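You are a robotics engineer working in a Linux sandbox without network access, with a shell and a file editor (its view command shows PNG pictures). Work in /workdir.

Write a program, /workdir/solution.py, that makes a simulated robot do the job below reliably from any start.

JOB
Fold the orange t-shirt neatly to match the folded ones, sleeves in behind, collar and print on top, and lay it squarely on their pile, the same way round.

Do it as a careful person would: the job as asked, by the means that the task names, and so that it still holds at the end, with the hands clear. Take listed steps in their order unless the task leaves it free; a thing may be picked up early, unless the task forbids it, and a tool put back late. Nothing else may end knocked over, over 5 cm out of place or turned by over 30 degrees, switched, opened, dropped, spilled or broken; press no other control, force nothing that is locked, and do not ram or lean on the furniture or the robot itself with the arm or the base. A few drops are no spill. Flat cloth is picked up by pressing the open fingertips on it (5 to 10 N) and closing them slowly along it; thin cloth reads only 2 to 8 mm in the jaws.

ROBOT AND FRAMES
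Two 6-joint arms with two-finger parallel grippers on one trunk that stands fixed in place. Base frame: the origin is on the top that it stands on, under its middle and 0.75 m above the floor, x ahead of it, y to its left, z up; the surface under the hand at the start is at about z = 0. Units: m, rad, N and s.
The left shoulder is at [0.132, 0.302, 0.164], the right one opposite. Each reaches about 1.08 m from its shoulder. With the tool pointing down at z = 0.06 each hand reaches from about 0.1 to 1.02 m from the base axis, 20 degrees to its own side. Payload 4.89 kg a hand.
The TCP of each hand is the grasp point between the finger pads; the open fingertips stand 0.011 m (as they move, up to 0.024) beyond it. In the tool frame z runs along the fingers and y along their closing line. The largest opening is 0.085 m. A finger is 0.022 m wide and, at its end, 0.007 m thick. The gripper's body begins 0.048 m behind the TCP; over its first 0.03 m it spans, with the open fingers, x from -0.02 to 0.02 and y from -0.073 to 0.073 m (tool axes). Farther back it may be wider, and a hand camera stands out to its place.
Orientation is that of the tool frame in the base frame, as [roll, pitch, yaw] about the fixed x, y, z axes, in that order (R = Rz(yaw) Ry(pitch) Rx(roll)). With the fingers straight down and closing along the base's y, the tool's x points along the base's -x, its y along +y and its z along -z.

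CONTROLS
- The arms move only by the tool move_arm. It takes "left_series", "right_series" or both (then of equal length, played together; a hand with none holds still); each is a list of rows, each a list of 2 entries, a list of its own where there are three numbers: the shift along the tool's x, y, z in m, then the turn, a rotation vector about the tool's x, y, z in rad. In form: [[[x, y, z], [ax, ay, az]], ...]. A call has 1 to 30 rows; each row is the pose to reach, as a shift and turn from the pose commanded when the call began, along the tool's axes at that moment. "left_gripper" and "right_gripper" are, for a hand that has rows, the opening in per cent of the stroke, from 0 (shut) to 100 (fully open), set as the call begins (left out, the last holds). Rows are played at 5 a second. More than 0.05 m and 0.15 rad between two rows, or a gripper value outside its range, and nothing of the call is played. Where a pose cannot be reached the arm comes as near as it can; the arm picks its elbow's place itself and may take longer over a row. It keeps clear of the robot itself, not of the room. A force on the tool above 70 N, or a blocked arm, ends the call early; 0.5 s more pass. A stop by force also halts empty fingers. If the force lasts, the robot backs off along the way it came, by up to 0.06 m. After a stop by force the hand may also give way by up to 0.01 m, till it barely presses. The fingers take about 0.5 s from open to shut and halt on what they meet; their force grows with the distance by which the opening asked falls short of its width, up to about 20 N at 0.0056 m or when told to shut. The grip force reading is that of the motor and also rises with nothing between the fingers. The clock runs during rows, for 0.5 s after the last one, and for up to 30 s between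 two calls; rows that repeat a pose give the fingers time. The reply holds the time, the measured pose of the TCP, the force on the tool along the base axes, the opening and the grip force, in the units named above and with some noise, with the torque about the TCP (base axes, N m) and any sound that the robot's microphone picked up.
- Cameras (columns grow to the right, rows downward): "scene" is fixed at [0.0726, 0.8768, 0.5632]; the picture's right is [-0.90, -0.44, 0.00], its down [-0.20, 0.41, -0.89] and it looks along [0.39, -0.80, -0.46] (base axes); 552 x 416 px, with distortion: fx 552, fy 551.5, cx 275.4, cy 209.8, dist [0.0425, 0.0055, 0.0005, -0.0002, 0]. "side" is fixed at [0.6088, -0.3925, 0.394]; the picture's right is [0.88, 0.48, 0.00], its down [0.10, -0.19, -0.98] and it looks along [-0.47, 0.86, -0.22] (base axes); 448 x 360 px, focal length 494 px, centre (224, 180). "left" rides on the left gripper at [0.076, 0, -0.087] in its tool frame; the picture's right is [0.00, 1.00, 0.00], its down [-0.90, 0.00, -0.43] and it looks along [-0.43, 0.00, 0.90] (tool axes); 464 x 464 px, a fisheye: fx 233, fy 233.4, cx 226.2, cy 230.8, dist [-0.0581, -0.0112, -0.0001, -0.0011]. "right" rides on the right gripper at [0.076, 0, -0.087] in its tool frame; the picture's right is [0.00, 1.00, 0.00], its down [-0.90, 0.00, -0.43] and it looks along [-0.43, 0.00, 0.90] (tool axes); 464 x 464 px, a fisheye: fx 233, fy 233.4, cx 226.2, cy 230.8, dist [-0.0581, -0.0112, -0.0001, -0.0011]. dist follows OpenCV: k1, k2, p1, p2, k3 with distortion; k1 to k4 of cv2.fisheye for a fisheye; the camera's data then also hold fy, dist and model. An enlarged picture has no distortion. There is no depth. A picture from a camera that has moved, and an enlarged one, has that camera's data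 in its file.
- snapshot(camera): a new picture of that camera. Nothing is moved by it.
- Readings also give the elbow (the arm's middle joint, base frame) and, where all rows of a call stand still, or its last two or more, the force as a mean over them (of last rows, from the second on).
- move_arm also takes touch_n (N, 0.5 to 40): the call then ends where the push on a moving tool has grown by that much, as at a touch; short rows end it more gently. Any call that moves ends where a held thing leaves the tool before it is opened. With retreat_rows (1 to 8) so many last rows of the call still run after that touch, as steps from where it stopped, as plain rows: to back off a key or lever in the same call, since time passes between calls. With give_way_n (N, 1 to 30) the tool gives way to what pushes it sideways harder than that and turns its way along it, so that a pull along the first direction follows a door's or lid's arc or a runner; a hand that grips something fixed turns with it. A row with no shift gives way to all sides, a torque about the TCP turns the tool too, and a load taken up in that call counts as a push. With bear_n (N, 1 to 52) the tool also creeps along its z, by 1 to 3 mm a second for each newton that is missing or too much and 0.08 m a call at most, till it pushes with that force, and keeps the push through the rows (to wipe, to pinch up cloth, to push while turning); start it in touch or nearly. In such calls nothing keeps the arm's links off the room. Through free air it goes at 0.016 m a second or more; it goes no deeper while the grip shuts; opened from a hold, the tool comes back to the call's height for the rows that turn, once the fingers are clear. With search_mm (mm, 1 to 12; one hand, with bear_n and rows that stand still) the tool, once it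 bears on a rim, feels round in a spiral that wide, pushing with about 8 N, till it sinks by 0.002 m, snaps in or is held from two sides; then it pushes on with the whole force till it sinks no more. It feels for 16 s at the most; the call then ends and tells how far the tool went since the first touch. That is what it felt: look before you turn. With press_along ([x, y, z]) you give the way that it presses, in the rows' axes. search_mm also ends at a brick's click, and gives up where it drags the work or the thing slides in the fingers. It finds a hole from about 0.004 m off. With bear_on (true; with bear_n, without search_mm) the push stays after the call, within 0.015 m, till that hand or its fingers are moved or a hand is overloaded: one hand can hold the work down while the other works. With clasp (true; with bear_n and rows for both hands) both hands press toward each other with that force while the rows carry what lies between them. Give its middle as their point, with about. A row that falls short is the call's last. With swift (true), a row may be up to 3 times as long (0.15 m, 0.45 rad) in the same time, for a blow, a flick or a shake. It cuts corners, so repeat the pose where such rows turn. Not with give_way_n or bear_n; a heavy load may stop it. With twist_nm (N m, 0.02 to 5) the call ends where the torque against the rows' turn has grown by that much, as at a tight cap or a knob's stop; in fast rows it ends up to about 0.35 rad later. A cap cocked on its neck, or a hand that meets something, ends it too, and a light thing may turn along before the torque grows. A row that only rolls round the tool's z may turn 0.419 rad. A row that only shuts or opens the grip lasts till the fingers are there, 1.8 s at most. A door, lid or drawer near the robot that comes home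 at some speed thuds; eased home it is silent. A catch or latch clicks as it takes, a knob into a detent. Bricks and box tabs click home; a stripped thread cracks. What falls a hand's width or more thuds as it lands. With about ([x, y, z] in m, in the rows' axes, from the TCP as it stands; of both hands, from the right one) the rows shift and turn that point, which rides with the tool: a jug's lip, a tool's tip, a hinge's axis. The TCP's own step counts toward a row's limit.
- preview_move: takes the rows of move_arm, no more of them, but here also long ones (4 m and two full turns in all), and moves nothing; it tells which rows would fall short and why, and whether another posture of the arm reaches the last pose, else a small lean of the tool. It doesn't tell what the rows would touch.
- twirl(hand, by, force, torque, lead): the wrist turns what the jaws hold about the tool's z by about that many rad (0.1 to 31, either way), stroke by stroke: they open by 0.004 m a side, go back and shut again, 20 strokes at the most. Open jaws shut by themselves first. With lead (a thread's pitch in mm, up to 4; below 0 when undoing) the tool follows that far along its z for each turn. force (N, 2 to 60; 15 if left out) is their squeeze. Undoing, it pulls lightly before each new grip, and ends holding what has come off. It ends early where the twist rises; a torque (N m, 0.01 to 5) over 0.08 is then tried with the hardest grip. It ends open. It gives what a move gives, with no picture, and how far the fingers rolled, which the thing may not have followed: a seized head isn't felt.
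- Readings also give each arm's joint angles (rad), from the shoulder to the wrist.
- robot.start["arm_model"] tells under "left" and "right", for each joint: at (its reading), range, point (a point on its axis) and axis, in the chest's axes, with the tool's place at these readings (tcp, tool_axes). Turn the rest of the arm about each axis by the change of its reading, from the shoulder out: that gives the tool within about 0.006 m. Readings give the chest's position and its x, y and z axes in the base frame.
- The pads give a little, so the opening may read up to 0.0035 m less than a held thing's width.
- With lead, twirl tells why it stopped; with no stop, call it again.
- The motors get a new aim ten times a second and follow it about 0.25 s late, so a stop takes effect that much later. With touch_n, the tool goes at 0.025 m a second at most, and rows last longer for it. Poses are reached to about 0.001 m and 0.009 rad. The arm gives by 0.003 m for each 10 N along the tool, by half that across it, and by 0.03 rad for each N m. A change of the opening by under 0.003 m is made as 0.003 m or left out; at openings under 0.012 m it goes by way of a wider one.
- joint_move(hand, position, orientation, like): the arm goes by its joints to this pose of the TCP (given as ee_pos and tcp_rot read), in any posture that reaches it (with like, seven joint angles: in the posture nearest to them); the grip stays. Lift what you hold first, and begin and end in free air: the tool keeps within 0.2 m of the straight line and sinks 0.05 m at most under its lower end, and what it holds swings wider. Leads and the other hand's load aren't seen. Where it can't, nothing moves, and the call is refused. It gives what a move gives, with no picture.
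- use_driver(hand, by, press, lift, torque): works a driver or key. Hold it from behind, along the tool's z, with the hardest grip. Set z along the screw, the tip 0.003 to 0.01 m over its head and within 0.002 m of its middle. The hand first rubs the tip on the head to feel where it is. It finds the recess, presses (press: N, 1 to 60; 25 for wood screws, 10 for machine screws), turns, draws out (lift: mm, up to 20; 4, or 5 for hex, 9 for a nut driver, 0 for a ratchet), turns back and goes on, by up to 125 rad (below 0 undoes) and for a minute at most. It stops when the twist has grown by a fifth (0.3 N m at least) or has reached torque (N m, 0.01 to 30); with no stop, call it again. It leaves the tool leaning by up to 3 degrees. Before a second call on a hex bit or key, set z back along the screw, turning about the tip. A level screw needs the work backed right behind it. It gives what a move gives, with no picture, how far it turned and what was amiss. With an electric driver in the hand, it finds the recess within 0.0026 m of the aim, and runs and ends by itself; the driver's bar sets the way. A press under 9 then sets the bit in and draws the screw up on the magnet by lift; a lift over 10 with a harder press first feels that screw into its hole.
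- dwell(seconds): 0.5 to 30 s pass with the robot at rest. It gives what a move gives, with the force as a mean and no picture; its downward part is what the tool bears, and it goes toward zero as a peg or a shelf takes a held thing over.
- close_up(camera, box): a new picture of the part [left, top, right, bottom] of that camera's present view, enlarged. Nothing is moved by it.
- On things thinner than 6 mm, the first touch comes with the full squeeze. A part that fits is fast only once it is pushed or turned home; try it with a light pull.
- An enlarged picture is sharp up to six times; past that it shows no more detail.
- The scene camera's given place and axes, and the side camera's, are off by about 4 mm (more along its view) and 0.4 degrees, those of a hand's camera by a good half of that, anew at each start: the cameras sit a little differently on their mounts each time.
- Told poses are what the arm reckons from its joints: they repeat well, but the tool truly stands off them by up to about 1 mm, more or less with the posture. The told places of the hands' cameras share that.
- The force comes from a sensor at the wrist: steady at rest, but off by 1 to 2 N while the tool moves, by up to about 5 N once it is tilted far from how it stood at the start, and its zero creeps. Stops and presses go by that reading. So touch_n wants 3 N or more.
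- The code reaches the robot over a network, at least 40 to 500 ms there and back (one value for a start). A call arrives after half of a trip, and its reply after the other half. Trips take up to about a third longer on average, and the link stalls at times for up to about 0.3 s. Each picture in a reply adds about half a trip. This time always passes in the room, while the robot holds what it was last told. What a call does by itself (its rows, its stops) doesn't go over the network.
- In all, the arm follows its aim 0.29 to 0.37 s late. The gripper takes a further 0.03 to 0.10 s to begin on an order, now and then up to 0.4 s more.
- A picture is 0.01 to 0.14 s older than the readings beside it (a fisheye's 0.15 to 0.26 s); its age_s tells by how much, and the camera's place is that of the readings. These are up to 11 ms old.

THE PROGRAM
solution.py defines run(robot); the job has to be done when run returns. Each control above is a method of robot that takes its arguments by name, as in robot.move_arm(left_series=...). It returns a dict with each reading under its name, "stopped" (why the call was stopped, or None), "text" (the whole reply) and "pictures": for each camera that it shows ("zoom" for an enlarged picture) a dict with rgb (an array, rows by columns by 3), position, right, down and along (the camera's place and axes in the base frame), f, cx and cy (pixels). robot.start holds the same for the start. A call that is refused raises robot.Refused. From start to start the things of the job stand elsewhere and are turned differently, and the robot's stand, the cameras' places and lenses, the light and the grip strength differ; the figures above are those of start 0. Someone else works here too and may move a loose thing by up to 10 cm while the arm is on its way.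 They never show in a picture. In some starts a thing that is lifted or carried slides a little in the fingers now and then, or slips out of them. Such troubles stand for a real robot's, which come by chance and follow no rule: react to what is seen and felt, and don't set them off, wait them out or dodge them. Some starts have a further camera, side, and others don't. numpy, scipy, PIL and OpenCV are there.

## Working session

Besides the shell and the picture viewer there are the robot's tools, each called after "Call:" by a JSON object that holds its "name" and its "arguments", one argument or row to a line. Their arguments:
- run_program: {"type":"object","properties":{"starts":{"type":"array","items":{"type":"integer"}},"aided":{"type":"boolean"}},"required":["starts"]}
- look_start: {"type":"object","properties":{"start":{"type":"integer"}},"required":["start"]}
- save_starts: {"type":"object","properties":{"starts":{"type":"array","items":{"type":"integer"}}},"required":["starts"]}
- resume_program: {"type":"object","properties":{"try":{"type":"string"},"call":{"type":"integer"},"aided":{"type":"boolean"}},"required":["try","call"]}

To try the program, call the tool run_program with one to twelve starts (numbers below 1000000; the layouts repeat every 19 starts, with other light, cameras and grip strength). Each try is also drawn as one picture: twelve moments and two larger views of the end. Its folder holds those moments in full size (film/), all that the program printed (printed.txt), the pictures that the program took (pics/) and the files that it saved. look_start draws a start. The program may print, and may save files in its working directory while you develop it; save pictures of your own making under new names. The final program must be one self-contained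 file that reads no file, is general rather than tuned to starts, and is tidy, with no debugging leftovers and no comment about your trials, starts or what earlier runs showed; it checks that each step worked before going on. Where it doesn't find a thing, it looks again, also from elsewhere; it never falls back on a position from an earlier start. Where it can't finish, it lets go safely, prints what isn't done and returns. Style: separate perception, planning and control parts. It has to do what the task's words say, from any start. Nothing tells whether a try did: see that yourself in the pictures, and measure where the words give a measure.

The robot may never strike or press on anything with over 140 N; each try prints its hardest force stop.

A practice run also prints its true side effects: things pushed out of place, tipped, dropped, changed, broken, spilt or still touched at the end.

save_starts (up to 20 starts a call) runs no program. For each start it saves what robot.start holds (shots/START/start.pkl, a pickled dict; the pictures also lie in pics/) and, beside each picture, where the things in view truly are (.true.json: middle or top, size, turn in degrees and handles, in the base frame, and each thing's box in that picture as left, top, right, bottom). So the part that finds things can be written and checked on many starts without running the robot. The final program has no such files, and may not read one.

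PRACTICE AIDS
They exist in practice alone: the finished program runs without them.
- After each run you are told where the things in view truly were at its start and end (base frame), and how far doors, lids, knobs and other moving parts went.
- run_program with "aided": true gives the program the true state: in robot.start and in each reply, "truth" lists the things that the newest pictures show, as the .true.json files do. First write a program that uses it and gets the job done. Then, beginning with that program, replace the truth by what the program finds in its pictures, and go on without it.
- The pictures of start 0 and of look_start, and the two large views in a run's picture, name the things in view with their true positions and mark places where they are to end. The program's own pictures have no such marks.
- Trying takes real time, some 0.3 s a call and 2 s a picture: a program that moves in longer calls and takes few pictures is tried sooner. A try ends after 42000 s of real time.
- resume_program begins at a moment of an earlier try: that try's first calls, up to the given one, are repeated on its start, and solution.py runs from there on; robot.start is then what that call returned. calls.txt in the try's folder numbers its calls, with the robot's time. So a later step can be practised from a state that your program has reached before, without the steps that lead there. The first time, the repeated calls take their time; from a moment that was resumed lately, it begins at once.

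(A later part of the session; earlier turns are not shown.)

```bash
cd /workdir; sed -n 330,640p src/2_planning.py
```

```text
        if choices[-1][1].cost < move.cost_limit:
            break
    move, carry = min(choices, key=lambda choice: choice[1].cost)
    if carry.cost == np.inf:
        raise Trouble("the arms have no room to handle the shirt where it lies")
    for hand in set(HANDS) - set(carry.paths):
        carry.standby[hand] = plan_standby(hand, poses[hand], carry.paths[OTHER[hand]], table)[0]
    return move, carry


def narrowed(paths, apart, table):
    """These paths of both hands, drawn together wherever they are farther apart than given."""
    middle, half = (paths["left"] + paths["right"]) / 2, (paths["left"] - paths["right"]) / 2
    half[:, :2] *= np.minimum(apart / 2 / length(half[:, :2]), 1.0)[:, None]
    return lean_together({hand: Leaning(hand, middle + SIDE[hand] * half, table) for hand in HANDS}).paths


# ---------------------------------------- What the cloth is to do -------------------------------------

def plan_lane(room):
    """Where the shirt is to be spread: a frame at its hem, pointing to its collar and on toward the pile."""
    pile = room.pile.frame
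    entry = pile.to_base((0.25, 0.0))

    def cost(lanes):
        def at(along, across):
            return lanes[:, None, :2] + turned(grid(along, across), lanes[:, None, 2])

        swept = np.hstack([at(np.linspace(0.0, 0.37, 7), np.linspace(-0.21, 0.21, 7)),
                           at((0.44,), np.linspace(-0.14, 0.14, 5))])
        spans = np.hstack([length(at((0.0, 0.2, 0.42), (0.0,)) - SHOULDER[hand][:2]) for hand in HANDS])
        margins = (room.table.inside(at((0.0, 0.4), (-HEM_HALF, HEM_HALF))),
                   room.table.inside(at((0.27, 0.38), (-SLEEVE_END, SLEEVE_END)), sill=0.06),
                   room.free(swept) + 0.01, room.off_pile(swept), spans - 0.2, 0.84 - spans)
        least = np.array([margin.min(-1) for margin in margins])
        cramped = (400 * shortfall(least, 0.05) ** 2 + 5000 * shortfall(least, 0.015) ** 2).sum(0)
        onward = heading(entry - at((0.215,), (0.0,))[:, 0])
        bends = wrap(onward - lanes[:, 2]) ** 2 + wrap(pile.angle + np.pi - onward) ** 2
        return cramped + 0.4 * bends - 2.5 * np.minimum(np.abs(np.cos(lanes[:, 2])), 0.6)

    def folding_cost(lane):
        cloth = lane.to_base(grid((0.012, SLEEVE_MIDDLE), np.linspace(-0.2, 0.2, 81)))
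        moves = [plan_half_fold(grid((0.42,), (SHOULDER_PINCH, -SHOULDER_PINCH)), BODY_LENGTH, lane)]
        for side in (1, -1):
            edges = [(0.012, side * HEM_HALF), (SLEEVE_MIDDLE, side * SLEEVE_END)]
            moves.append(plan_side_fold(edges, cloth, lane, side, room))
        return sum(min(carry.cost for tracks in move.options[:2] for carry in carries_of(tracks, room.table))
                   for move in moves)

    places = grid(np.arange(0.1, 0.75, 0.03), np.arange(-0.5, 0.5, 0.03))
    found = [search(cost, np.insert(places, 2, angle, axis=1), (0.02, 0.02, 0.03))
             for angle in np.radians(np.arange(-180, 180, 10))]
    lanes = [(total, Frame(lane[:2], lane[2])) for lane, total in sorted(found, key=lambda pair: pair[1])[:8]]
    return min(lanes, key=lambda pair: pair[0] + 0.6 * folding_cost(pair[1]))[1]


def plan_draw_out(heap, lane, room):
    """Lift the heap by its middle and drag it along the lane, with the side of its cuff to the right."""
    middle, cuff = find_cuff(heap)
    middle, turn = room.pinchable(middle, heap.inner), wrap(lane.angle - cuff + 0.84)
    way = [lane.pose(along, 0.0, z, QUARTER) for along, z in ((0.11, 0.36), (0.1, 0.29), (0.38, 0.06))]
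    yaws = lane.angle + QUARTER - np.array([turn, turn - np.copysign(2 * np.pi, turn)])
    options = [[subdivide([(*middle, 0.09, yaw, 0, 0), (*middle, 0.22, yaw, 0, 0), *way], rows=2)] for yaw in yaws]
    return Move(options, STROKE, 0.07, Grip.CLUTCH)


def pair_tracks(left, right, lane, way, yaw):
    """Tracks for two pinches that are lifted and then carried abreast in the lane. Each knot of the way has
    the place of their middle, along and across, their height and their distance from it."""
    start, half = Frame((left + right) / 2, heading(right - left) + QUARTER), length(right - left) / 2
    angle = start.angle + wrap(lane.angle - start.angle)
    lift = ((0.0, PINCH_HEIGHT), (0.03, 0.11))
    knots = [(*start.to_base((along, 0.0)), z, start.angle, half, 0) for along, z in lift]
    knots += [(*lane.to_base((along, across)), z, angle, apart, 0) for along, across, z, apart in way]
    x, y, z, angle, half, zero = subdivide(knots, rows=2).T
    return [np.stack([x - side * half * np.sin(angle), y + side * half * np.cos(angle), z, angle + yaw, zero, zero], -1)
            for side in (1, -1)]


def plan_corner_lift(cloth, side, lane, room):
    """Lift the cloth by the two corners on the side that points this way, stretch it, and drag it along the lane
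    so that its other face is up."""
    corners = [cloth.farthest(side + turn) for turn in (-QUARTER / 2, QUARTER / 2)]
    left, right = (room.pinchable(corner + 0.018 * unit(heading(cloth.centre - corner)), cloth.inner)
                   for corner in corners)
    way = ((0.12, 0.48, length(right - left) / 2 + 0.015), (0.12, 0.48, 0.21), (0.0, 0.46, 0.21), (0.02, 0.41, 0.21),
           (0.22, 0.2, 0.19), (0.36, 0.06, 0.15))
    ways = [[(along, skew * (0.26 - along), z, half) for along, z, half in way] for skew in (0.0, 0.25, -0.25)]
    return Move([pair_tracks(left, right, lane, way, QUARTER) for way in ways], 0.05, 0.04, stretch=True)


def plan_turn_over(cloth, frame, side, lane, room):
    """Lift a shirt that lies face up by one of its sides, and drag it across the lane."""
    crosswise = Frame(lane.to_base((0.21, 0.19 * side)), lane.angle - side * QUARTER)
    return plan_corner_lift(cloth, frame.angle + side * QUARTER, crosswise, room)


def plan_hem_lift(cloth, hem, lane, room):
    """Lift the shirt by the ends of its hem till it hangs free, and lay it down along the lane."""
    frame, half = Frame(hem.mean(0), heading(hem[1] - hem[0]) + QUARTER), length(hem[1] - hem[0]) / 2
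    left, right = (room.pinchable(frame.to_base((0.008, side * (half - 0.018))), cloth.inner) for side in (1, -1))
    way = [(0.3, 0.42, 0.018), (0.37, 0.57, 0.018), *[(0.43, 0.56, 0.018)] * 4,
           (0.42, 0.44, 0.018), (0.048, 0.06, 0.018), (0.008, 0.032, 0.028)]
    way = [(along, 0.0, z, min(HEM_HALF, half + 0.04) - inset) for along, z, inset in way]
    return Move([pair_tracks(left, right, lane, way, 0.0)], 0.04, 0.03)


def plan_spreading(cloth, frame, lane, room):
    """Moves that may bring the shirt nearer to lying flat and face down in the lane, the most promising first.
    The frame is given where it lies nearly flat."""
    if cloth.span < HEAP_SPAN:
        return [plan_draw_out(cloth, lane, room)]
    hem, moves = find_hem(cloth) if frame is None else hem_corners(cloth, frame), []
    if hem is not None and np.cos(heading(hem[1] - hem[0]) + QUARTER - lane.angle) > -0.35:
        moves = [plan_hem_lift(cloth, hem, lane, room)]
        if frame is not None and is_face_up(cloth, frame):
            moves = [plan_turn_over(cloth, frame, side, lane, room) for side in (1, -1)]
    moves += [plan_corner_lift(cloth, lane.angle + np.pi + turn, lane, room) for turn in (0.0, 0.7, -0.7)]
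    return moves + [plan_draw_out(cloth, lane, room)]


def plan_middle_line(cloth, frame):
    """The frame by which the sides are folded. It runs through the collar, and allows for the whole shirt being drawn
    a little to the left when that side is folded first."""
    return Frame(frame.to_base((0.0, FOLDING_DRIFT)), frame.angle + heading(collar_middle(cloth, frame)))


def turn_choices(turns, count):
    """The ways to turn so many hands by these angles, the slightest first."""
    return sorted(itertools.product(turns, repeat=count), key=length)


def fold_track(first, last, yaw, rise, landing, rows):
    """An arc from one place to another on which the wrist comes to lead the fingers."""
    turn = np.linspace(0, np.pi, rows + 1)[:, None]
    share = (1 - np.cos(turn)) / 2
    z = PINCH_HEIGHT + share * (landing - PINCH_HEIGHT) + rise * np.sin(turn)
    lean = 0.47 * turn / np.pi * unit(heading(last - first))
    return np.hstack([first + share * (last - first), z, yaw + 0 * z, lean])


def tucked_allowance(along, across):
    """How much farther an edge of the shirt has to go in. The cuff of a sleeve that lies doubled back would
    otherwise reach the fold."""
    return np.interp(abs(across), (0.13, 0.15, 0.165, 0.185), (0.0, 0.02, 0.02, 0.0)) if along > ARMPIT else 0.0


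def plan_side_fold(edges, cloth, frame, side, room, berth=0.0):
    """Fold one side over its fold line by these places on its edge, given in the shirt's frame, or by other points
    of the cloth. The hem's corner always goes in by a whole flap. Fingers that are turned to close across the flap
    gather it up, so they take it less far."""
    def track(edge, first, turn):
        along, across = frame.to_local(first)
        flap = max(side * across - FOLD_LINE, HEM_HALF - EDGE_BITE - FOLD_LINE if along < 0.05 else 0.01)
        inward = flap + tucked_allowance(*edge) - min(0.05 * np.sin(turn) ** 2, flap)
        last = frame.to_base((along, side * (FOLD_LINE - inward)))
        return fold_track(first, last, frame.angle + turn, 0.8 * max(flap, 0.02), 0.036, 10)

    bites = frame.to_base(np.subtract(edges, (0.0, EDGE_BITE * side)))
    pinches = [room.pinchable(bite, cloth, berth) for bite in bites]
    choices = turn_choices((0.0, -0.4, 0.4, QUARTER), len(edges))
    return Move([list(map(track, edges, pinches, turns)) for turns in choices], 0.035, 0.03, cost_limit=3.0)


def plan_half_fold(shoulders, collar, frame):
    """Bring the shoulders, given in the shirt's frame, over till the collar's end lies just beyond the hem. The outer
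    fingertips are tipped down to the table, and the hands may be turned toward the corners."""
    def track(along, across, turn):
        side = np.sign(across)
        first, last = frame.to_base([(along - 0.012, across), (collar - 0.006 - along, across + 0.006 * side)])
        poses = fold_track(first, last, frame.angle + QUARTER + side * turn, 0.09, 0.048, 18)
        poses[:, 4:] += np.outer(np.linspace(0.12, 0.0, len(poses)), unit(frame.angle + side * turn))
        return poses

    choices = turn_choices((0.0, 0.4, -0.35, 0.8), 2)
    options = [[track(*shoulder, turn) for shoulder, turn in zip(shoulders, turns)] for turns in choices]
    return Move(options, 0.04, 0.06, reluctance=0.25, undo_on_slip=True)


def tow_course(packet, room):
    """Places and headings for a hand that draws the packet by its fold onto the pile. The packet follows like a
    trailer. The course is given by its length and by how far the hand steers off the packet's heading."""
    pile = room.pile
    start = packet.frame.to_base((0.008 - packet.size[0] / 2, 0.0))
    goal = pile.frame.to_base((0.025 - pile.size[0] / 2, 0.0))
    direct, first = length(goal - start), packet.frame.angle + np.pi
    last = first + wrap(pile.frame.angle - packet.frame.angle)
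    shares, body = np.linspace(0, 1, 41), grid((0.0, -0.1, -0.2), (-0.09, 0.09))

    def course(numbers):
        step = numbers[0] / (len(shares) - 1)
        easing_in = np.minimum(numbers[0] * shares[1:] / 0.04, 1)
        steering = easing_in * np.interp(shares[1:], np.linspace(0, 1, len(numbers) - 1), numbers[1:])
        angles = first + np.cumsum([0, *np.sin(steering)]) * step / TRAILER
        return np.cumsum([start, *step * unit((angles[1:] + angles[:-1]) / 2 + steering)], axis=0), angles, steering

    def faults(numbers):
        places, angles, steering = course(numbers)
        outline, remaining = places[:, None] + turned(body, angles[:, None]), numbers[0] * (1 - shares)
        lined_up = np.interp(remaining, (0.0, 0.1, 0.22, 0.36), (1.0, 0.6, 0.3, 0.0))
        margins = (room.free(outline) - 0.015, room.table.inside(outline) - 0.01, room.free(places)[:, None] - 0.1,
                   (room.off_pile(outline) - 0.02) * np.interp(remaining, (0.28, 0.4), (0.0, 1.0))[:, None])
        return np.concatenate([200 * (places[-1] - goal), [12 * (angles[-1] - last), numbers[0]],
                               np.sqrt(numbers[0]) * np.concatenate([0.2 * steering, 5 * lined_up * (angles - last)]),
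                               0.6 * np.diff(steering), *(20 * shortfall(margin, 0.0).ravel() for margin in margins)])

    def fit(detour, swerve):
        bend = np.clip((last - first) * TRAILER / (direct + detour), -0.6, 0.6)
        guess = [direct + detour, *(np.linspace(swerve, -swerve, 12) + bend)]
        limits = [direct] + [-1.35] * 12, [direct + 0.6] + [1.35] * 12
        return optimize.least_squares(faults, guess, bounds=limits, max_nfev=50)

    best = min(fit(0.05, 0.0), fit(0.25, 0.6), fit(0.25, -0.6), key=lambda found: found.cost)
    places, angles, _ = course(best.x)
    return places + np.outer(shares, goal - places[-1]), angles


def plan_tow(packet, room):
    """Slide the packet along the table, and lift its front well over the pile's edge. Where that is cramped for
    one hand, stop short of the pile for the other to take over."""
    places, angles = tow_course(packet, room)
    way = np.concatenate([[0], np.cumsum(length(np.diff(places, axis=0)))])
    front = places[:, None] + turned(grid((0.0, -0.07), (-0.09, 0.0, 0.09)), angles[:, None])
    nearness = np.minimum.accumulate(room.off_pile(front).min(-1))
    heights = np.minimum(np.interp(nearness, (0.015, 0.09), (CROSSING_HEIGHT, TOW_HEIGHT)),
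                         np.interp(way[-1] - way, (0.0, 0.04, 0.15), (0.085, 0.105, CROSSING_HEIGHT)))
    at_pile, options = room.off_pile(places[0]) < 0.045, []
    for end in [way[-1]] + [way[-1] - HANDOVER] * int(way[-1] > HANDOVER + 0.15):
        steps = np.linspace(0, end, round(end / 0.025) + 2)
        x, y, z, yaw = (np.interp(steps, way, values) for values in (*places.T, heights, angles + QUARTER))
        z = np.minimum(z if end == way[-1] else TOW_HEIGHT, PINCH_HEIGHT + at_pile * PILE_TOP + 1.5 * steps)
        options.append([np.stack([x, y, z, yaw, 0 * z, 0 * z], axis=-1)])
    return Move(options, 0.05, 0.05, Grip.FEEL if at_pile else Grip.PINCH, reluctance=3.5, steer_by=room.pile)


def way_left(path):
    """How far the hand has yet to go from each pose of its path till it lets go."""
    steps = length(np.diff(path[:-2, :2], axis=0))
    return np.append(np.cumsum(steps[::-1])[::-1], np.zeros(3))


def steering_halts(path, pile):
    """The rows of a tow at which to look how the packet's tail runs. There are none where it ends off the pile."""
    if box_distance(pile.frame.to_local(path[-3, :2]), pile.size) > 0.02:
        return []
    remaining = way_left(path)
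    return [np.argmin(np.abs(remaining - mark)) for mark in STEERING_MARKS if remaining[0] > mark + 0.02]


def steered(hand, path, shift, pile, table):
    """The end of a tow, bent so that the packet's tail comes to lie this much farther to the pile's left. The hand
    is both turned and led aside for that, or only one of the two where the arm lacks the room."""
    taper = np.minimum(way_left(path) / 0.04, 1.0)
    aside = np.outer(0.92 * shift * taper, (*unit(pile.frame.angle + QUARTER), 0, 0, 0, 0))
    turn = np.array([0, 0, 0, shift / TAIL_LEVER, 0, 0])
    wanted = np.minimum(arm_gap(hand, path, table)[1] - 0.004, WANTED_GAP / 4)
    for bent in (path + (turn + aside) / 2, path + turn, path + aside):
        if (arm_gap(hand, bent, table)[1] > wanted).all():
            return bent
    return path


def towed(packet, tow, place):
    """Where the packet should lie after the towing hand has let go of it at this place."""
    course = tow.options[0][0]
    angle = course[np.argmin(length(course[:, :2] - place)), 3] + QUARTER
    return Packet(Frame(place + (packet.size[0] / 2 - 0.02) * unit(angle), angle), packet.size)


def plan_smoothing(pile):
    """Smooth the packet on the pile from its middle line outward, at places from its fold toward its collar. The
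    track has a pose above each place and one on it."""
    z = PILE_TOP + 0.016 + fingertip_reach(SMOOTHING_OPENING, 0.0)
    track = np.array([pile.frame.pose(along, 0.0, z + above)
                      for along in (-0.08, -0.04, 0.0, 0.05) for above in (0.05, 0.0)])
    return Move([[track[:2 * count]] for count in (4, 3, 2)], SMOOTHING_OPENING, STROKE, Grip.SMOOTH, reluctance=3.0)


def plan_centring(offset, pile):
    """Draw the packet's top layer back to the pile's middle line. The open fingertips are set lightly, one behind
    the other, on the side toward which it has to go. They go a little farther, as the cloth lags behind them."""
    z = PILE_TOP + 0.012 + fingertip_reach(STROKE, 0.0)
    stroke = -0.03 * np.sign(offset) - np.clip(1.3 * offset, -0.03, 0.03) * np.array([0, 0, 1, 2, 3, 3]) / 3
    options = [[np.array([pile.frame.pose(along, across, z + above, QUARTER)
                          for across, above in zip(stroke, (0.02, 0.0, 0.0, 0.0, 0.0, 0.02))])]
               for along in (0.005, -0.02)]
    return Move(options, STROKE, STROKE, Grip.PUSH, reluctance=3.0)


def plan_tuck(place, side, pile):
    """Push cloth that hangs over this side of the pile back onto it, with the open fingers side by side."""
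    frame = Frame(pile.frame.origin, pile.frame.angle + side * QUARTER)
    (out, across), (edge, half) = frame.to_local(place), np.roll(pile.size / 2, side)
    inmost = edge - 0.006 + 1.5 * COLLAR_TIPS * (side == 0)
    z = PILE_TOP + 0.007 + fingertip_reach(TUCKING_OPENING, 0.0)
    options = [[np.array([frame.pose(along, np.clip(across, inset - half, half - inset), z)
                          for along in (*np.linspace(out + 0.03, inmost, 6), inmost, inmost + 0.015)])]
               for inset in (0.04, 0.06, 0.08)]
    return Move(options, TUCKING_OPENING, TUCKING_OPENING, Grip.PUSH, reluctance=3.0)
```

```bash
cd /workdir; cat src/1_perception.py
```

```text
# ======================================================================================================
# Perception
# ======================================================================================================

CELL, MAP_CORNER, MAP_CELLS = 0.002, np.array([-0.55, -0.6]), 700
MAP = MAP_CORNER + CELL * np.dstack(np.meshgrid(np.arange(MAP_CELLS), np.arange(MAP_CELLS)))
FIELD_OF_VIEW = 1.03
FLAT, NEARLY_FLAT = 0.028, 0.05
POST_BALLS = np.concatenate([np.linspace((*first, radius), (*last, radius), count)
                             for (first, last, radius), count in zip(POST, (50, 1, 5, 1))])


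def sample(image, points):
    """The values of a map at these places."""
    cells = (points - MAP_CORNER) / CELL
    return ndimage.map_coordinates(image, [cells[..., 1], cells[..., 0]], order=1, mode="nearest")


def morph(mask, operation, radius):
    kernel = cv2.getStructuringElement(cv2.MORPH_ELLIPSE, (2 * round(radius / CELL) + 1,) * 2)
    return cv2.morphologyEx(mask.astype(np.uint8), operation, kernel).astype(bool)


def distance_from(mask):
    """A map of the distance from a region, negative inside it."""
    outside, inside = (cv2.distanceTransform(part.astype(np.uint8), cv2.DIST_L2, 5) for part in (~mask, mask))
    return CELL * np.where(mask, 0.5 - inside, outside - 0.5)


def box_distance(local, size):
    excess = np.abs(local) - size / 2
    return length(np.maximum(excess, 0)) + np.minimum(excess.max(-1), 0)


def hidden(camera, points, balls, radii):
    """Which points lie behind a ball as the camera sees them."""
    rays, offsets = points - camera[..., None, :], balls - camera[..., None, :]
    along = (rays / length(rays)[..., None]) @ np.swapaxes(offsets, -1, -2)
    tangent = (offsets ** 2).sum(-1) - radii ** 2
    return (along > np.sqrt(np.where(tangent > 0, tangent, np.inf))[..., None, :]).any(-1)


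class View:
    """A hand camera's picture, redrawn from straight above as a map of a level plane."""

    def __init__(self, picture, arms, height):
        camera = np.asarray(picture["position"])
        self.camera, self.level = camera, height
        points = np.dstack([MAP, np.full(MAP.shape[:2], height)])
        axes = np.array([picture["right"], picture["down"], picture["along"]])
        x, y, z = np.moveaxis((points - camera) @ axes.T, -1, 0)
        radius = np.hypot(x, y) + 1e-9
        angle = np.arctan2(radius, z)
        scale = angle * np.polyval([*picture["dist"][::-1], 1.0], angle ** 2) / radius
        column, row = picture["cx"] + picture["f"] * scale * x, picture["cy"] + picture["fy"] * scale * y
        rgb = cv2.GaussianBlur(picture["rgb"].astype(np.float32), (0, 0), 0.7)
        self.rgb = cv2.remap(rgb, column.astype(np.float32), row.astype(np.float32), cv2.INTER_LINEAR)
        self.redness = (self.rgb[..., 0] - self.rgb[..., 1]) / (self.rgb[..., 0] + self.rgb[..., 1] + 10)

        balls = np.concatenate([*arms, POST_BALLS[:, :3]])
        radii = 1.08 * np.concatenate([BALL_RADII, BALL_RADII, POST_BALLS[:, 3]])
        covered = hidden(camera, points[2::4, 2::4].reshape(-1, 3), balls, radii).reshape(MAP_CELLS // 4, -1)
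        in_picture = (np.minimum(column, row) > 0) & (column < rgb.shape[1] - 1) & (row < rgb.shape[0] - 1)
        self.seen = (angle < FIELD_OF_VIEW) & in_picture & ~covered.repeat(4, 0).repeat(4, 1)

    def places(self, height, points=MAP):
        """Where the things at these points of the map lie if they are at this height."""
        return self.camera[:2] + (points - self.camera[:2]) * (self.camera[2] - height) / (self.camera[2] - self.level)


class Table:
    """The table's edges, each as (outward direction, distance from the origin, whether a sill adjoins it)."""

    def __init__(self, edges):
        self.edges = edges

    def inside(self, points, sill=0.0):
        depths = [edge + sill * has_sill - points @ outward for outward, edge, has_sill in self.edges]
        return np.min(depths + [np.ones(points.shape[:-1])], axis=0)

    def window_gap(self, points):
        low, high = HANDLE_HEIGHTS
        off_handle = np.maximum(low - points[..., 2], points[..., 2] - high)
        setback = np.interp(off_handle, (0.0, 0.06), (HANDLE_SETBACK, WINDOW_SETBACK))
        gaps = [edge + setback - points[..., :2] @ outward for outward, edge, has_sill in self.edges if has_sill]
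        return np.min(gaps + [np.ones(points.shape[:-1])], axis=0)


def table_direction(views):
    """The direction of the longest straight line on which the table's grey gives way to the floor's brown."""
    places, normals = [], []
    for view in views:
        floor = cv2.GaussianBlur(np.clip(view.redness, 0.05, 0.18), (0, 0), 2.5)
        slope = np.dstack(np.gradient(floor)[::-1])
        edge = (length(slope) > 0.012) & morph(view.seen, cv2.MORPH_ERODE, 0.012)
        places.append(MAP[edge])
        normals.append(heading(slope[edge]))
    places, normals = np.concatenate(places), np.concatenate(normals)

    def support(angle):
        offsets = places[np.abs(wrap(normals - angle)) < 0.2] @ unit(angle)
        return (np.histogram(offsets, np.arange(0.0, 1.0, 0.004))[0].astype(float) ** 2).sum()

    return max(np.radians(np.arange(0, 360, 0.5)), key=support)


def find_edge(views, angle):
    """The nearest long, straight edge of the table in this direction, or None. The floor is redder than the
    table; the sill is brighter and less green, which tells its edge from that of a patch of sunlight."""
    distances, across = np.arange(0.06, 0.95, CELL), np.arange(-0.8, 0.8, 0.005)
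    points = turned(np.dstack(np.meshgrid(distances, across)), angle)
    on_map = (np.abs(points - MAP.mean((0, 1))) < CELL * MAP_CELLS / 2).all(-1)
    floor, sill = False, False
    for view in views:
        red, green, blue = np.log(cv2.GaussianBlur(view.rgb, (0, 0), 1.5) + 6).transpose(2, 0, 1)
        values = np.array([sample(image, points) for image in (view.redness, green, green - (red + blue) / 2)])
        seen = on_map & (sample(view.seen.astype(np.float32), points) > 0.99)
        usable = np.roll(seen, -4, -1) & np.roll(seen & (values[0] < 0.09), 4, -1)
        steps = usable * (np.roll(values, -4, -1) - np.roll(values, 4, -1))
        redder, brighter, greener = ndimage.uniform_filter1d(steps, 16, axis=1)
        floor = floor | (usable & (redder > 0.07) & (brighter < 0))
        sill = sill | (usable & (brighter > 0.15) & (greener < -0.008))
    floor, sill = (ndimage.grey_opening(ndimage.grey_closing(votes, (9, 1)), (40, 1), mode="constant").sum(0)
                   for votes in (floor, sill))
    support = np.maximum(floor, sill)
    if support.max() < 64:
        return None
    first = np.argmax(support >= 64)
    near = slice(max(first - 4, 0), first + 12)
    weight = np.maximum(support[near] - 0.5 * support[near].max(), 0)
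    return unit(angle), np.average(distances[near], weights=weight), bool(sill[near].max() > floor[near].max())


def find_table(views):
    direction = table_direction(views)
    edges = [find_edge(views, direction + quarter * QUARTER) for quarter in range(4)]
    return Table([edge for edge in edges if edge is not None])


class Cloth:
    """One connected piece of orange cloth in a view, with the white print that shows on it."""

    def __init__(self, contour, pale, view):
        self.mask = cv2.fillPoly(np.zeros(pale.shape, np.uint8), [contour], 1).astype(bool)
        self.view = view
        self.outline = MAP_CORNER + CELL * contour[:, 0]
        self.centre = MAP[self.mask].mean(0)
        self.area = self.mask.sum() * CELL ** 2
        self.span = 2 * CELL * cv2.minEnclosingCircle(contour)[1]
        self.unseen = 1 - view.seen[morph(self.mask, cv2.MORPH_DILATE, 0.006) & ~self.mask].mean()
        inner = morph(self.mask, cv2.MORPH_ERODE, 0.008)
        self.inner, self.white = MAP[inner], MAP[inner & pale & view.seen]

    def farthest(self, angle):
        return self.outline[np.argmax(self.outline @ unit(angle))]

    def surroundings(self, margin):
        return np.array([self.farthest(angle) + margin * unit(angle) for angle in np.arange(16) * np.pi / 8])


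def redder_than_table(view, table):
    grey = view.redness[view.seen & (table.inside(view.places(0.0)) > 0) & (view.redness < 0.12)]
    return view.redness - (np.median(grey) if len(grey) else 0.0)


def cloth_colours(view, table):
    """Where the view shows orange cloth on the table or its sill, with its sheen, glare and lettering, and where the
    view is pale. Light bleaches the cloth, so bright places need less redness."""
    on_top, on_top_or_sill = (view.seen & (table.inside(view.places(0.0), sill) > 0.004) for sill in (0.0, 0.1))
    red, redness = view.rgb[..., 0], redder_than_table(view, table)
    pale = redness < np.interp(red, (228, 252), (0.19, 0.07))
    bright = np.percentile(np.append(red[on_top & (redness > 0.19)], 255), 80)
    sheen = redness > np.interp(red / bright, (0.85, 1.0), (0.19, 0.09))
    orange = (sheen | ~pale) & (on_top | (on_top_or_sill & (redness > 0.14)))
    glare = ndimage.label((red > max(235, 0.96 * red.max())) & ~orange)[0]
    orange |= (glare > 0) & ~np.isin(glare, glare[distance_from(orange) > 0.06])
    lettering = morph(morph(orange, cv2.MORPH_OPEN, 0.004), cv2.MORPH_CLOSE, 0.03) & on_top & (redness > 0.09)
    return morph(morph(orange | lettering, cv2.MORPH_CLOSE, 0.008), cv2.MORPH_OPEN, 0.004), pale


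def find_cloths(view, table, without=None):
    mask, pale = cloth_colours(view, table)
    if without is not None:
        for height in np.linspace(0.0, PILE_TOP, 3):
            mask &= box_distance(without.frame.to_local(view.places(height)), without.size) > 0.008
        mask = morph(mask, cv2.MORPH_OPEN, 0.006)
    contours = cv2.findContours(mask.astype(np.uint8), cv2.RETR_EXTERNAL, cv2.CHAIN_APPROX_NONE)[0]
    return [Cloth(contour, pale, view) for contour in contours if cv2.contourArea(contour) * CELL ** 2 > 0.012]


def find_clutter(views, table, cloths):
    """A map of the red and green things on the table other than the cloths."""
    clutter = np.zeros(MAP.shape[:2], bool)
    for view in views:
        red_or_green = np.abs(redder_than_table(view, table)) > 0.1
        clutter |= red_or_green & morph(view.seen, cv2.MORPH_ERODE, 0.02) & (table.inside(MAP) > 0.03)
    for cloth in cloths:
        clutter &= distance_from(cloth.mask) > 0.04
    return clutter


def has_moved(cloth, view, table, place):
    """Whether the cloth's edge around a place is no longer where it was."""
    around = view.seen & cloth.view.seen & (length(MAP - place) < 0.07)
    changed = around & (cloth_colours(view, table)[0] != cloth.mask)
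    return morph(changed, cv2.MORPH_OPEN, 0.012).any()


def fit_packet(cloth, expected=None):
    """The rectangle that a folded shirt makes, or None. Where no heading is expected, its collar is taken to
    be on the short side away from its print."""
    _, size, degrees = cv2.minAreaRect((1000 * cloth.outline).astype(np.float32))
    angles = np.radians(degrees) + QUARTER * np.arange(4)
    if len(cloth.white) * CELL ** 2 < 0.0015:
        return None
    if expected is None:
        angles, expected = angles[int(size[1] > size[0])::2], heading(cloth.centre - cloth.white.mean(0))
    guess = [*cloth.centre, angles[np.argmax(np.cos(angles - expected))], *PACKET_SIZE]
    fit = optimize.least_squares(lambda box: box_distance(Frame(box[:2], box[2]).to_local(cloth.outline), box[3:]),
                                 guess, loss="soft_l1", f_scale=0.002)
    if np.median(np.abs(fit.fun)) > 0.004 or np.abs(fit.x[3:] - PACKET_SIZE).max() > 0.04:
        return None
    return Packet(Frame(fit.x[:2], wrap(fit.x[2])), fit.x[3:])


def find_cuff(heap):
    """The middle of a heap, and the direction in which a cuff sticks out of its bulk."""
    bulk = morph(heap.mask, cv2.MORPH_OPEN, 0.056)
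    if not bulk.any():
        return heap.centre, 0.0
    middle, beyond = MAP[bulk].mean(0), np.maximum(distance_from(bulk)[heap.mask], 0)
    directions = heading(MAP[heap.mask] - middle)
    angles = np.radians(np.arange(0, 360, 2))
    weights = [beyond @ np.exp(-(wrap(directions - angle) / 0.35) ** 2) for angle in angles]
    return middle, angles[np.argmax(weights)]


def shirt_outline(folded):
    """Points on the outline of the shirt without its sleeves, with the given sides (+1, -1) folded in. While one
    side lies open, that one tells where the middle is, and the fold is left out."""
    points = []
    for side in (1, -1):
        lines = [((0.0, 0.0), (0.0, HEM_HALF)), BODY_SIDE, SHOULDER_LINE]
        if side in folded:
            lines = [((0.0, 0.0), (0.0, FOLD_LINE - 0.015)), (SHOULDER_LINE[0], (0.425, 0.07))]
            lines += [((0.0, FOLD_LINE), (0.4, FOLD_LINE))] * (-side in folded)
        points += [np.linspace(a, b, round(length(np.subtract(b, a)) / 0.012)) * (1, side) for a, b in lines]
    return np.concatenate(points)


def fit_shirt(cloth, guess=None, folded=()):
    """The frame of the spread shirt, from its hem toward its collar, and how far the outline is off at worst."""
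    distance, outline = distance_from(cloth.mask), shirt_outline(folded)
    angles = np.radians(np.arange(0, 360, 20)) if guess is None else [guess.angle]
    starts = [[*(cloth.centre - 0.225 * unit(angle)), angle] for angle in angles]
    starts += [] if guess is None else [[*guess.origin, guess.angle]]
    fits = [optimize.least_squares(lambda pose: sample(distance, Frame(pose[:2], pose[2]).to_base(outline)), start,
                                   loss="soft_l1", f_scale=0.004, x_scale=(1, 1, 5), diff_step=1e-4)
            for start in starts]
    best = min(fits, key=lambda fit: fit.cost)
    return Frame(best.x[:2], wrap(best.x[2])), np.percentile(np.abs(best.fun), 96)


def find_lie(cloth, expected):
    """The frame of a shirt that may lie any way round, and its misfit. A rumpled shirt looks much the same from
    both ends, so the expected frame stands unless another fits well."""
    near, anywhere = fit_shirt(cloth, expected), fit_shirt(cloth)
    return anywhere if near[1] > NEARLY_FLAT or anywhere[1] < min(FLAT, near[1] - 0.002) else near


def lie_apart(frame, other):
    """How far hem or collar of a spread shirt would have to go from one frame to the other."""
    ends = ((0.0, 0.0), (BODY_LENGTH, 0.0))
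    return length(frame.to_base(ends) - other.to_base(ends)).max()


def is_face_up(cloth, frame):
    on_chest = box_distance(frame.to_local(cloth.white) - PRINT_MIDDLE, PRINT_SIZE) < 0
    return on_chest.sum() * CELL ** 2 > 0.0032


def hem_corners(cloth, frame):
    """The left and the right end of the spread shirt's hem."""
    return np.array([cloth.farthest(frame.angle + np.pi - side * QUARTER / 2) for side in (1, -1)])


def find_hem(cloth):
    """The two ends of a straight edge that is as long as the hem and square to its sides, or None.
    Seen from that edge into the cloth, the left end comes first."""
    if cloth.area < 0.068:
        return None
    run = np.concatenate([[0], np.cumsum(length(np.diff(cloth.outline, axis=0)))])
    outline = np.stack([np.interp(np.arange(0, run[-1], 0.004), run, axis) for axis in cloth.outline.T], axis=-1)
    if cv2.contourArea(outline.astype(np.float32), oriented=True) < 0:
        outline = outline[::-1]
    turn = wrap(heading(np.roll(outline, -12, 0) - outline) - heading(outline - np.roll(outline, 12, 0)))
    corners = np.flatnonzero((turn == ndimage.maximum_filter1d(turn, 25, mode="wrap")) & (turn > 0.85))
    best, least = None, 0.075
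    for first, last in zip(corners, np.roll(corners, -1)):
        chord = outline[last] - outline[first]
        frame = Frame(outline[first] + chord / 2, heading(chord) + QUARTER)
        local, count = frame.to_local(np.roll(outline, -first, 0)), (last - first) % len(outline)
        sides = local.take([-15, -30, count + 15, count + 30], axis=0, mode="wrap")
        square = np.array([(0.06, 1), (0.12, 1), (0.06, -1), (0.12, -1)]) * (1, length(chord) / 2)
        bulge = np.abs(local[:count + 1, 0]).max()
        misfit = 0.6 * abs(length(chord) - 2 * HEM_HALF) + bulge + length(sides - square).mean()
        if misfit < least:
            best, least = outline[[first, last]], misfit
    return best


def collar_middle(cloth, frame):
    """The place between the tips of the spread shirt's collar, in its frame; on its axis where they don't show."""
    outline = frame.to_local(cloth.outline)
    strips = [outline[np.abs(outline[:, 1] - side * COLLAR_HALF) < 0.03] for side in (1, -1)]
    left, right = (strip[strip[:, 0] > strip[:, 0].max() - 0.004].mean(0) for strip in strips)
    return (left + right) / 2 if abs(length(left - right) - 2 * COLLAR_HALF) < 0.014 else np.array([BODY_LENGTH, 0.0])


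def side_edges(cloth, frame, side):
    """The hem's corner and the sleeve's end on one side of the spread shirt, in its frame."""
    outline = frame.to_local(cloth.outline)
    corner = outline[np.argmax(outline @ (-1, side))] + (0.012, 0.0)
    off_sleeve = np.abs(outline[:, 0] - SLEEVE_MIDDLE)
    sleeve = outline[off_sleeve < off_sleeve.min() + 0.025]
    return [corner, sleeve[np.argmax(side * sleeve[:, 1])]]


def overhangs(cloth, frame, side):
    """Where cloth sticks out beyond the fold line of one side: at most one place on each half, in its frame."""
    outline = frame.to_local(cloth.outline)
    beyond = outline[(side * outline[:, 1] > FOLD_LINE + 0.018) & (outline[:, 0] < 0.38)]
    if not len(beyond):
        return []
    farthest = beyond[np.argmax(side * beyond[:, 1])]
    others = beyond[np.abs(beyond[:, 0] - farthest[0]) > 0.2]
    return [farthest] + ([others[np.argmax(side * others[:, 1])]] if len(others) else [])


def shoulder_edges(cloth, frame):
    """The upper edge of the narrow-folded shirt on both sides of its collar, in its frame."""
    outline = frame.to_local(cloth.outline)
    return [(outline[np.abs(outline[:, 1] - across) < 0.004, 0].max(initial=0.38), across)
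            for across in (SHOULDER_PINCH, -SHOULDER_PINCH)]


def collar_end(cloth, frame):
    """How far the collar of the narrow-folded shirt reaches from the hem."""
    outline = frame.to_local(cloth.outline)
    return min(outline[np.abs(outline[:, 1]) < 0.07, 0].max(initial=BODY_LENGTH - 0.025), BODY_LENGTH + 0.015)


def tail_offset(view, table, pile):
    """How far the end of a packet that is being drawn over the pile's collar lies to the left of the pile's middle
    line. It goes by the side nearer to the camera, unless that is hidden, and is zero where neither side shows."""
    cloths = find_cloths(view, table)
    if not cloths:
        return 0.0
    outline = pile.frame.to_local(min(cloths, key=lambda cloth: length(cloth.centre - pile.frame.origin)).outline)
    tail = outline[(outline[:, 0] > max(outline[:, 0].max() - 0.06, pile.size[0] / 2 + 0.03))]
    near = np.sign(pile.frame.to_local(view.camera[:2])[1])
    for side in (near, -near) if len(tail) > 40 else ():
        edge = tail[side * tail[:, 1] > (side * tail[:, 1]).max() - 0.012]
        if sample(view.seen.astype(np.float32), pile.frame.to_base(edge + (0.0, 0.008 * side))).mean() > 0.7:
            return np.median(edge[:, 1]) - side * (PACKET_SIZE[1] / 2 - 0.002)
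    return 0.0


def by_its_collar(stack, packet, pile):
    """The packet, shifted lengthwise to where its collar shows, as the rest of it doesn't stand out from the pile.
    Where it hangs down from the pile, that takes up some of its length."""
    collar = stack.farthest(packet.frame.angle)
    hanging = np.interp(box_distance(pile.frame.to_local(collar), pile.size), (0.035, 0.08), (0.0, 1.0))
    end = packet.frame.to_local(stack.view.places(STACKED_LEVEL - hanging * PILE_TOP, collar))[0] - COLLAR_TIPS
    middle = packet.frame.to_base((end + 0.8 * hanging * PILE_TOP - packet.size[0] / 2, 0.0))
    return Packet(Frame(middle, packet.frame.angle), packet.size)


def top_offset(stack, pile):
    """How far the top layer of the packet lies to the left of the pile's middle line, by the emblem of its print."""
    white = pile.frame.to_local(stack.view.places(STACKED_TOP, stack.white))
    emblem = white[box_distance(white, EMBLEM_AREA) < 0, 1]
    return emblem.mean() - EMBLEM_ACROSS if 0.001 < len(emblem) * CELL ** 2 < 0.0045 else 0.0


def worst_overhang(stack, pile):
    """How far cloth hangs over the pile at most, where, and which of its sides, counted from the collar."""
    sides = unit(QUARTER * np.arange(4))
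    edges = np.abs(sides) @ pile.size / 2 + (COLLAR_TIPS, 0, 0, 0)
    beyond = np.min([pile.frame.to_local(stack.view.places(height, stack.outline)) @ sides.T - edges
                     for height in (0.0, STACKED_LEVEL)], axis=0)
    point, side = np.unravel_index(np.argmax(beyond), beyond.shape)
    return beyond[point, side], stack.outline[point], side
```

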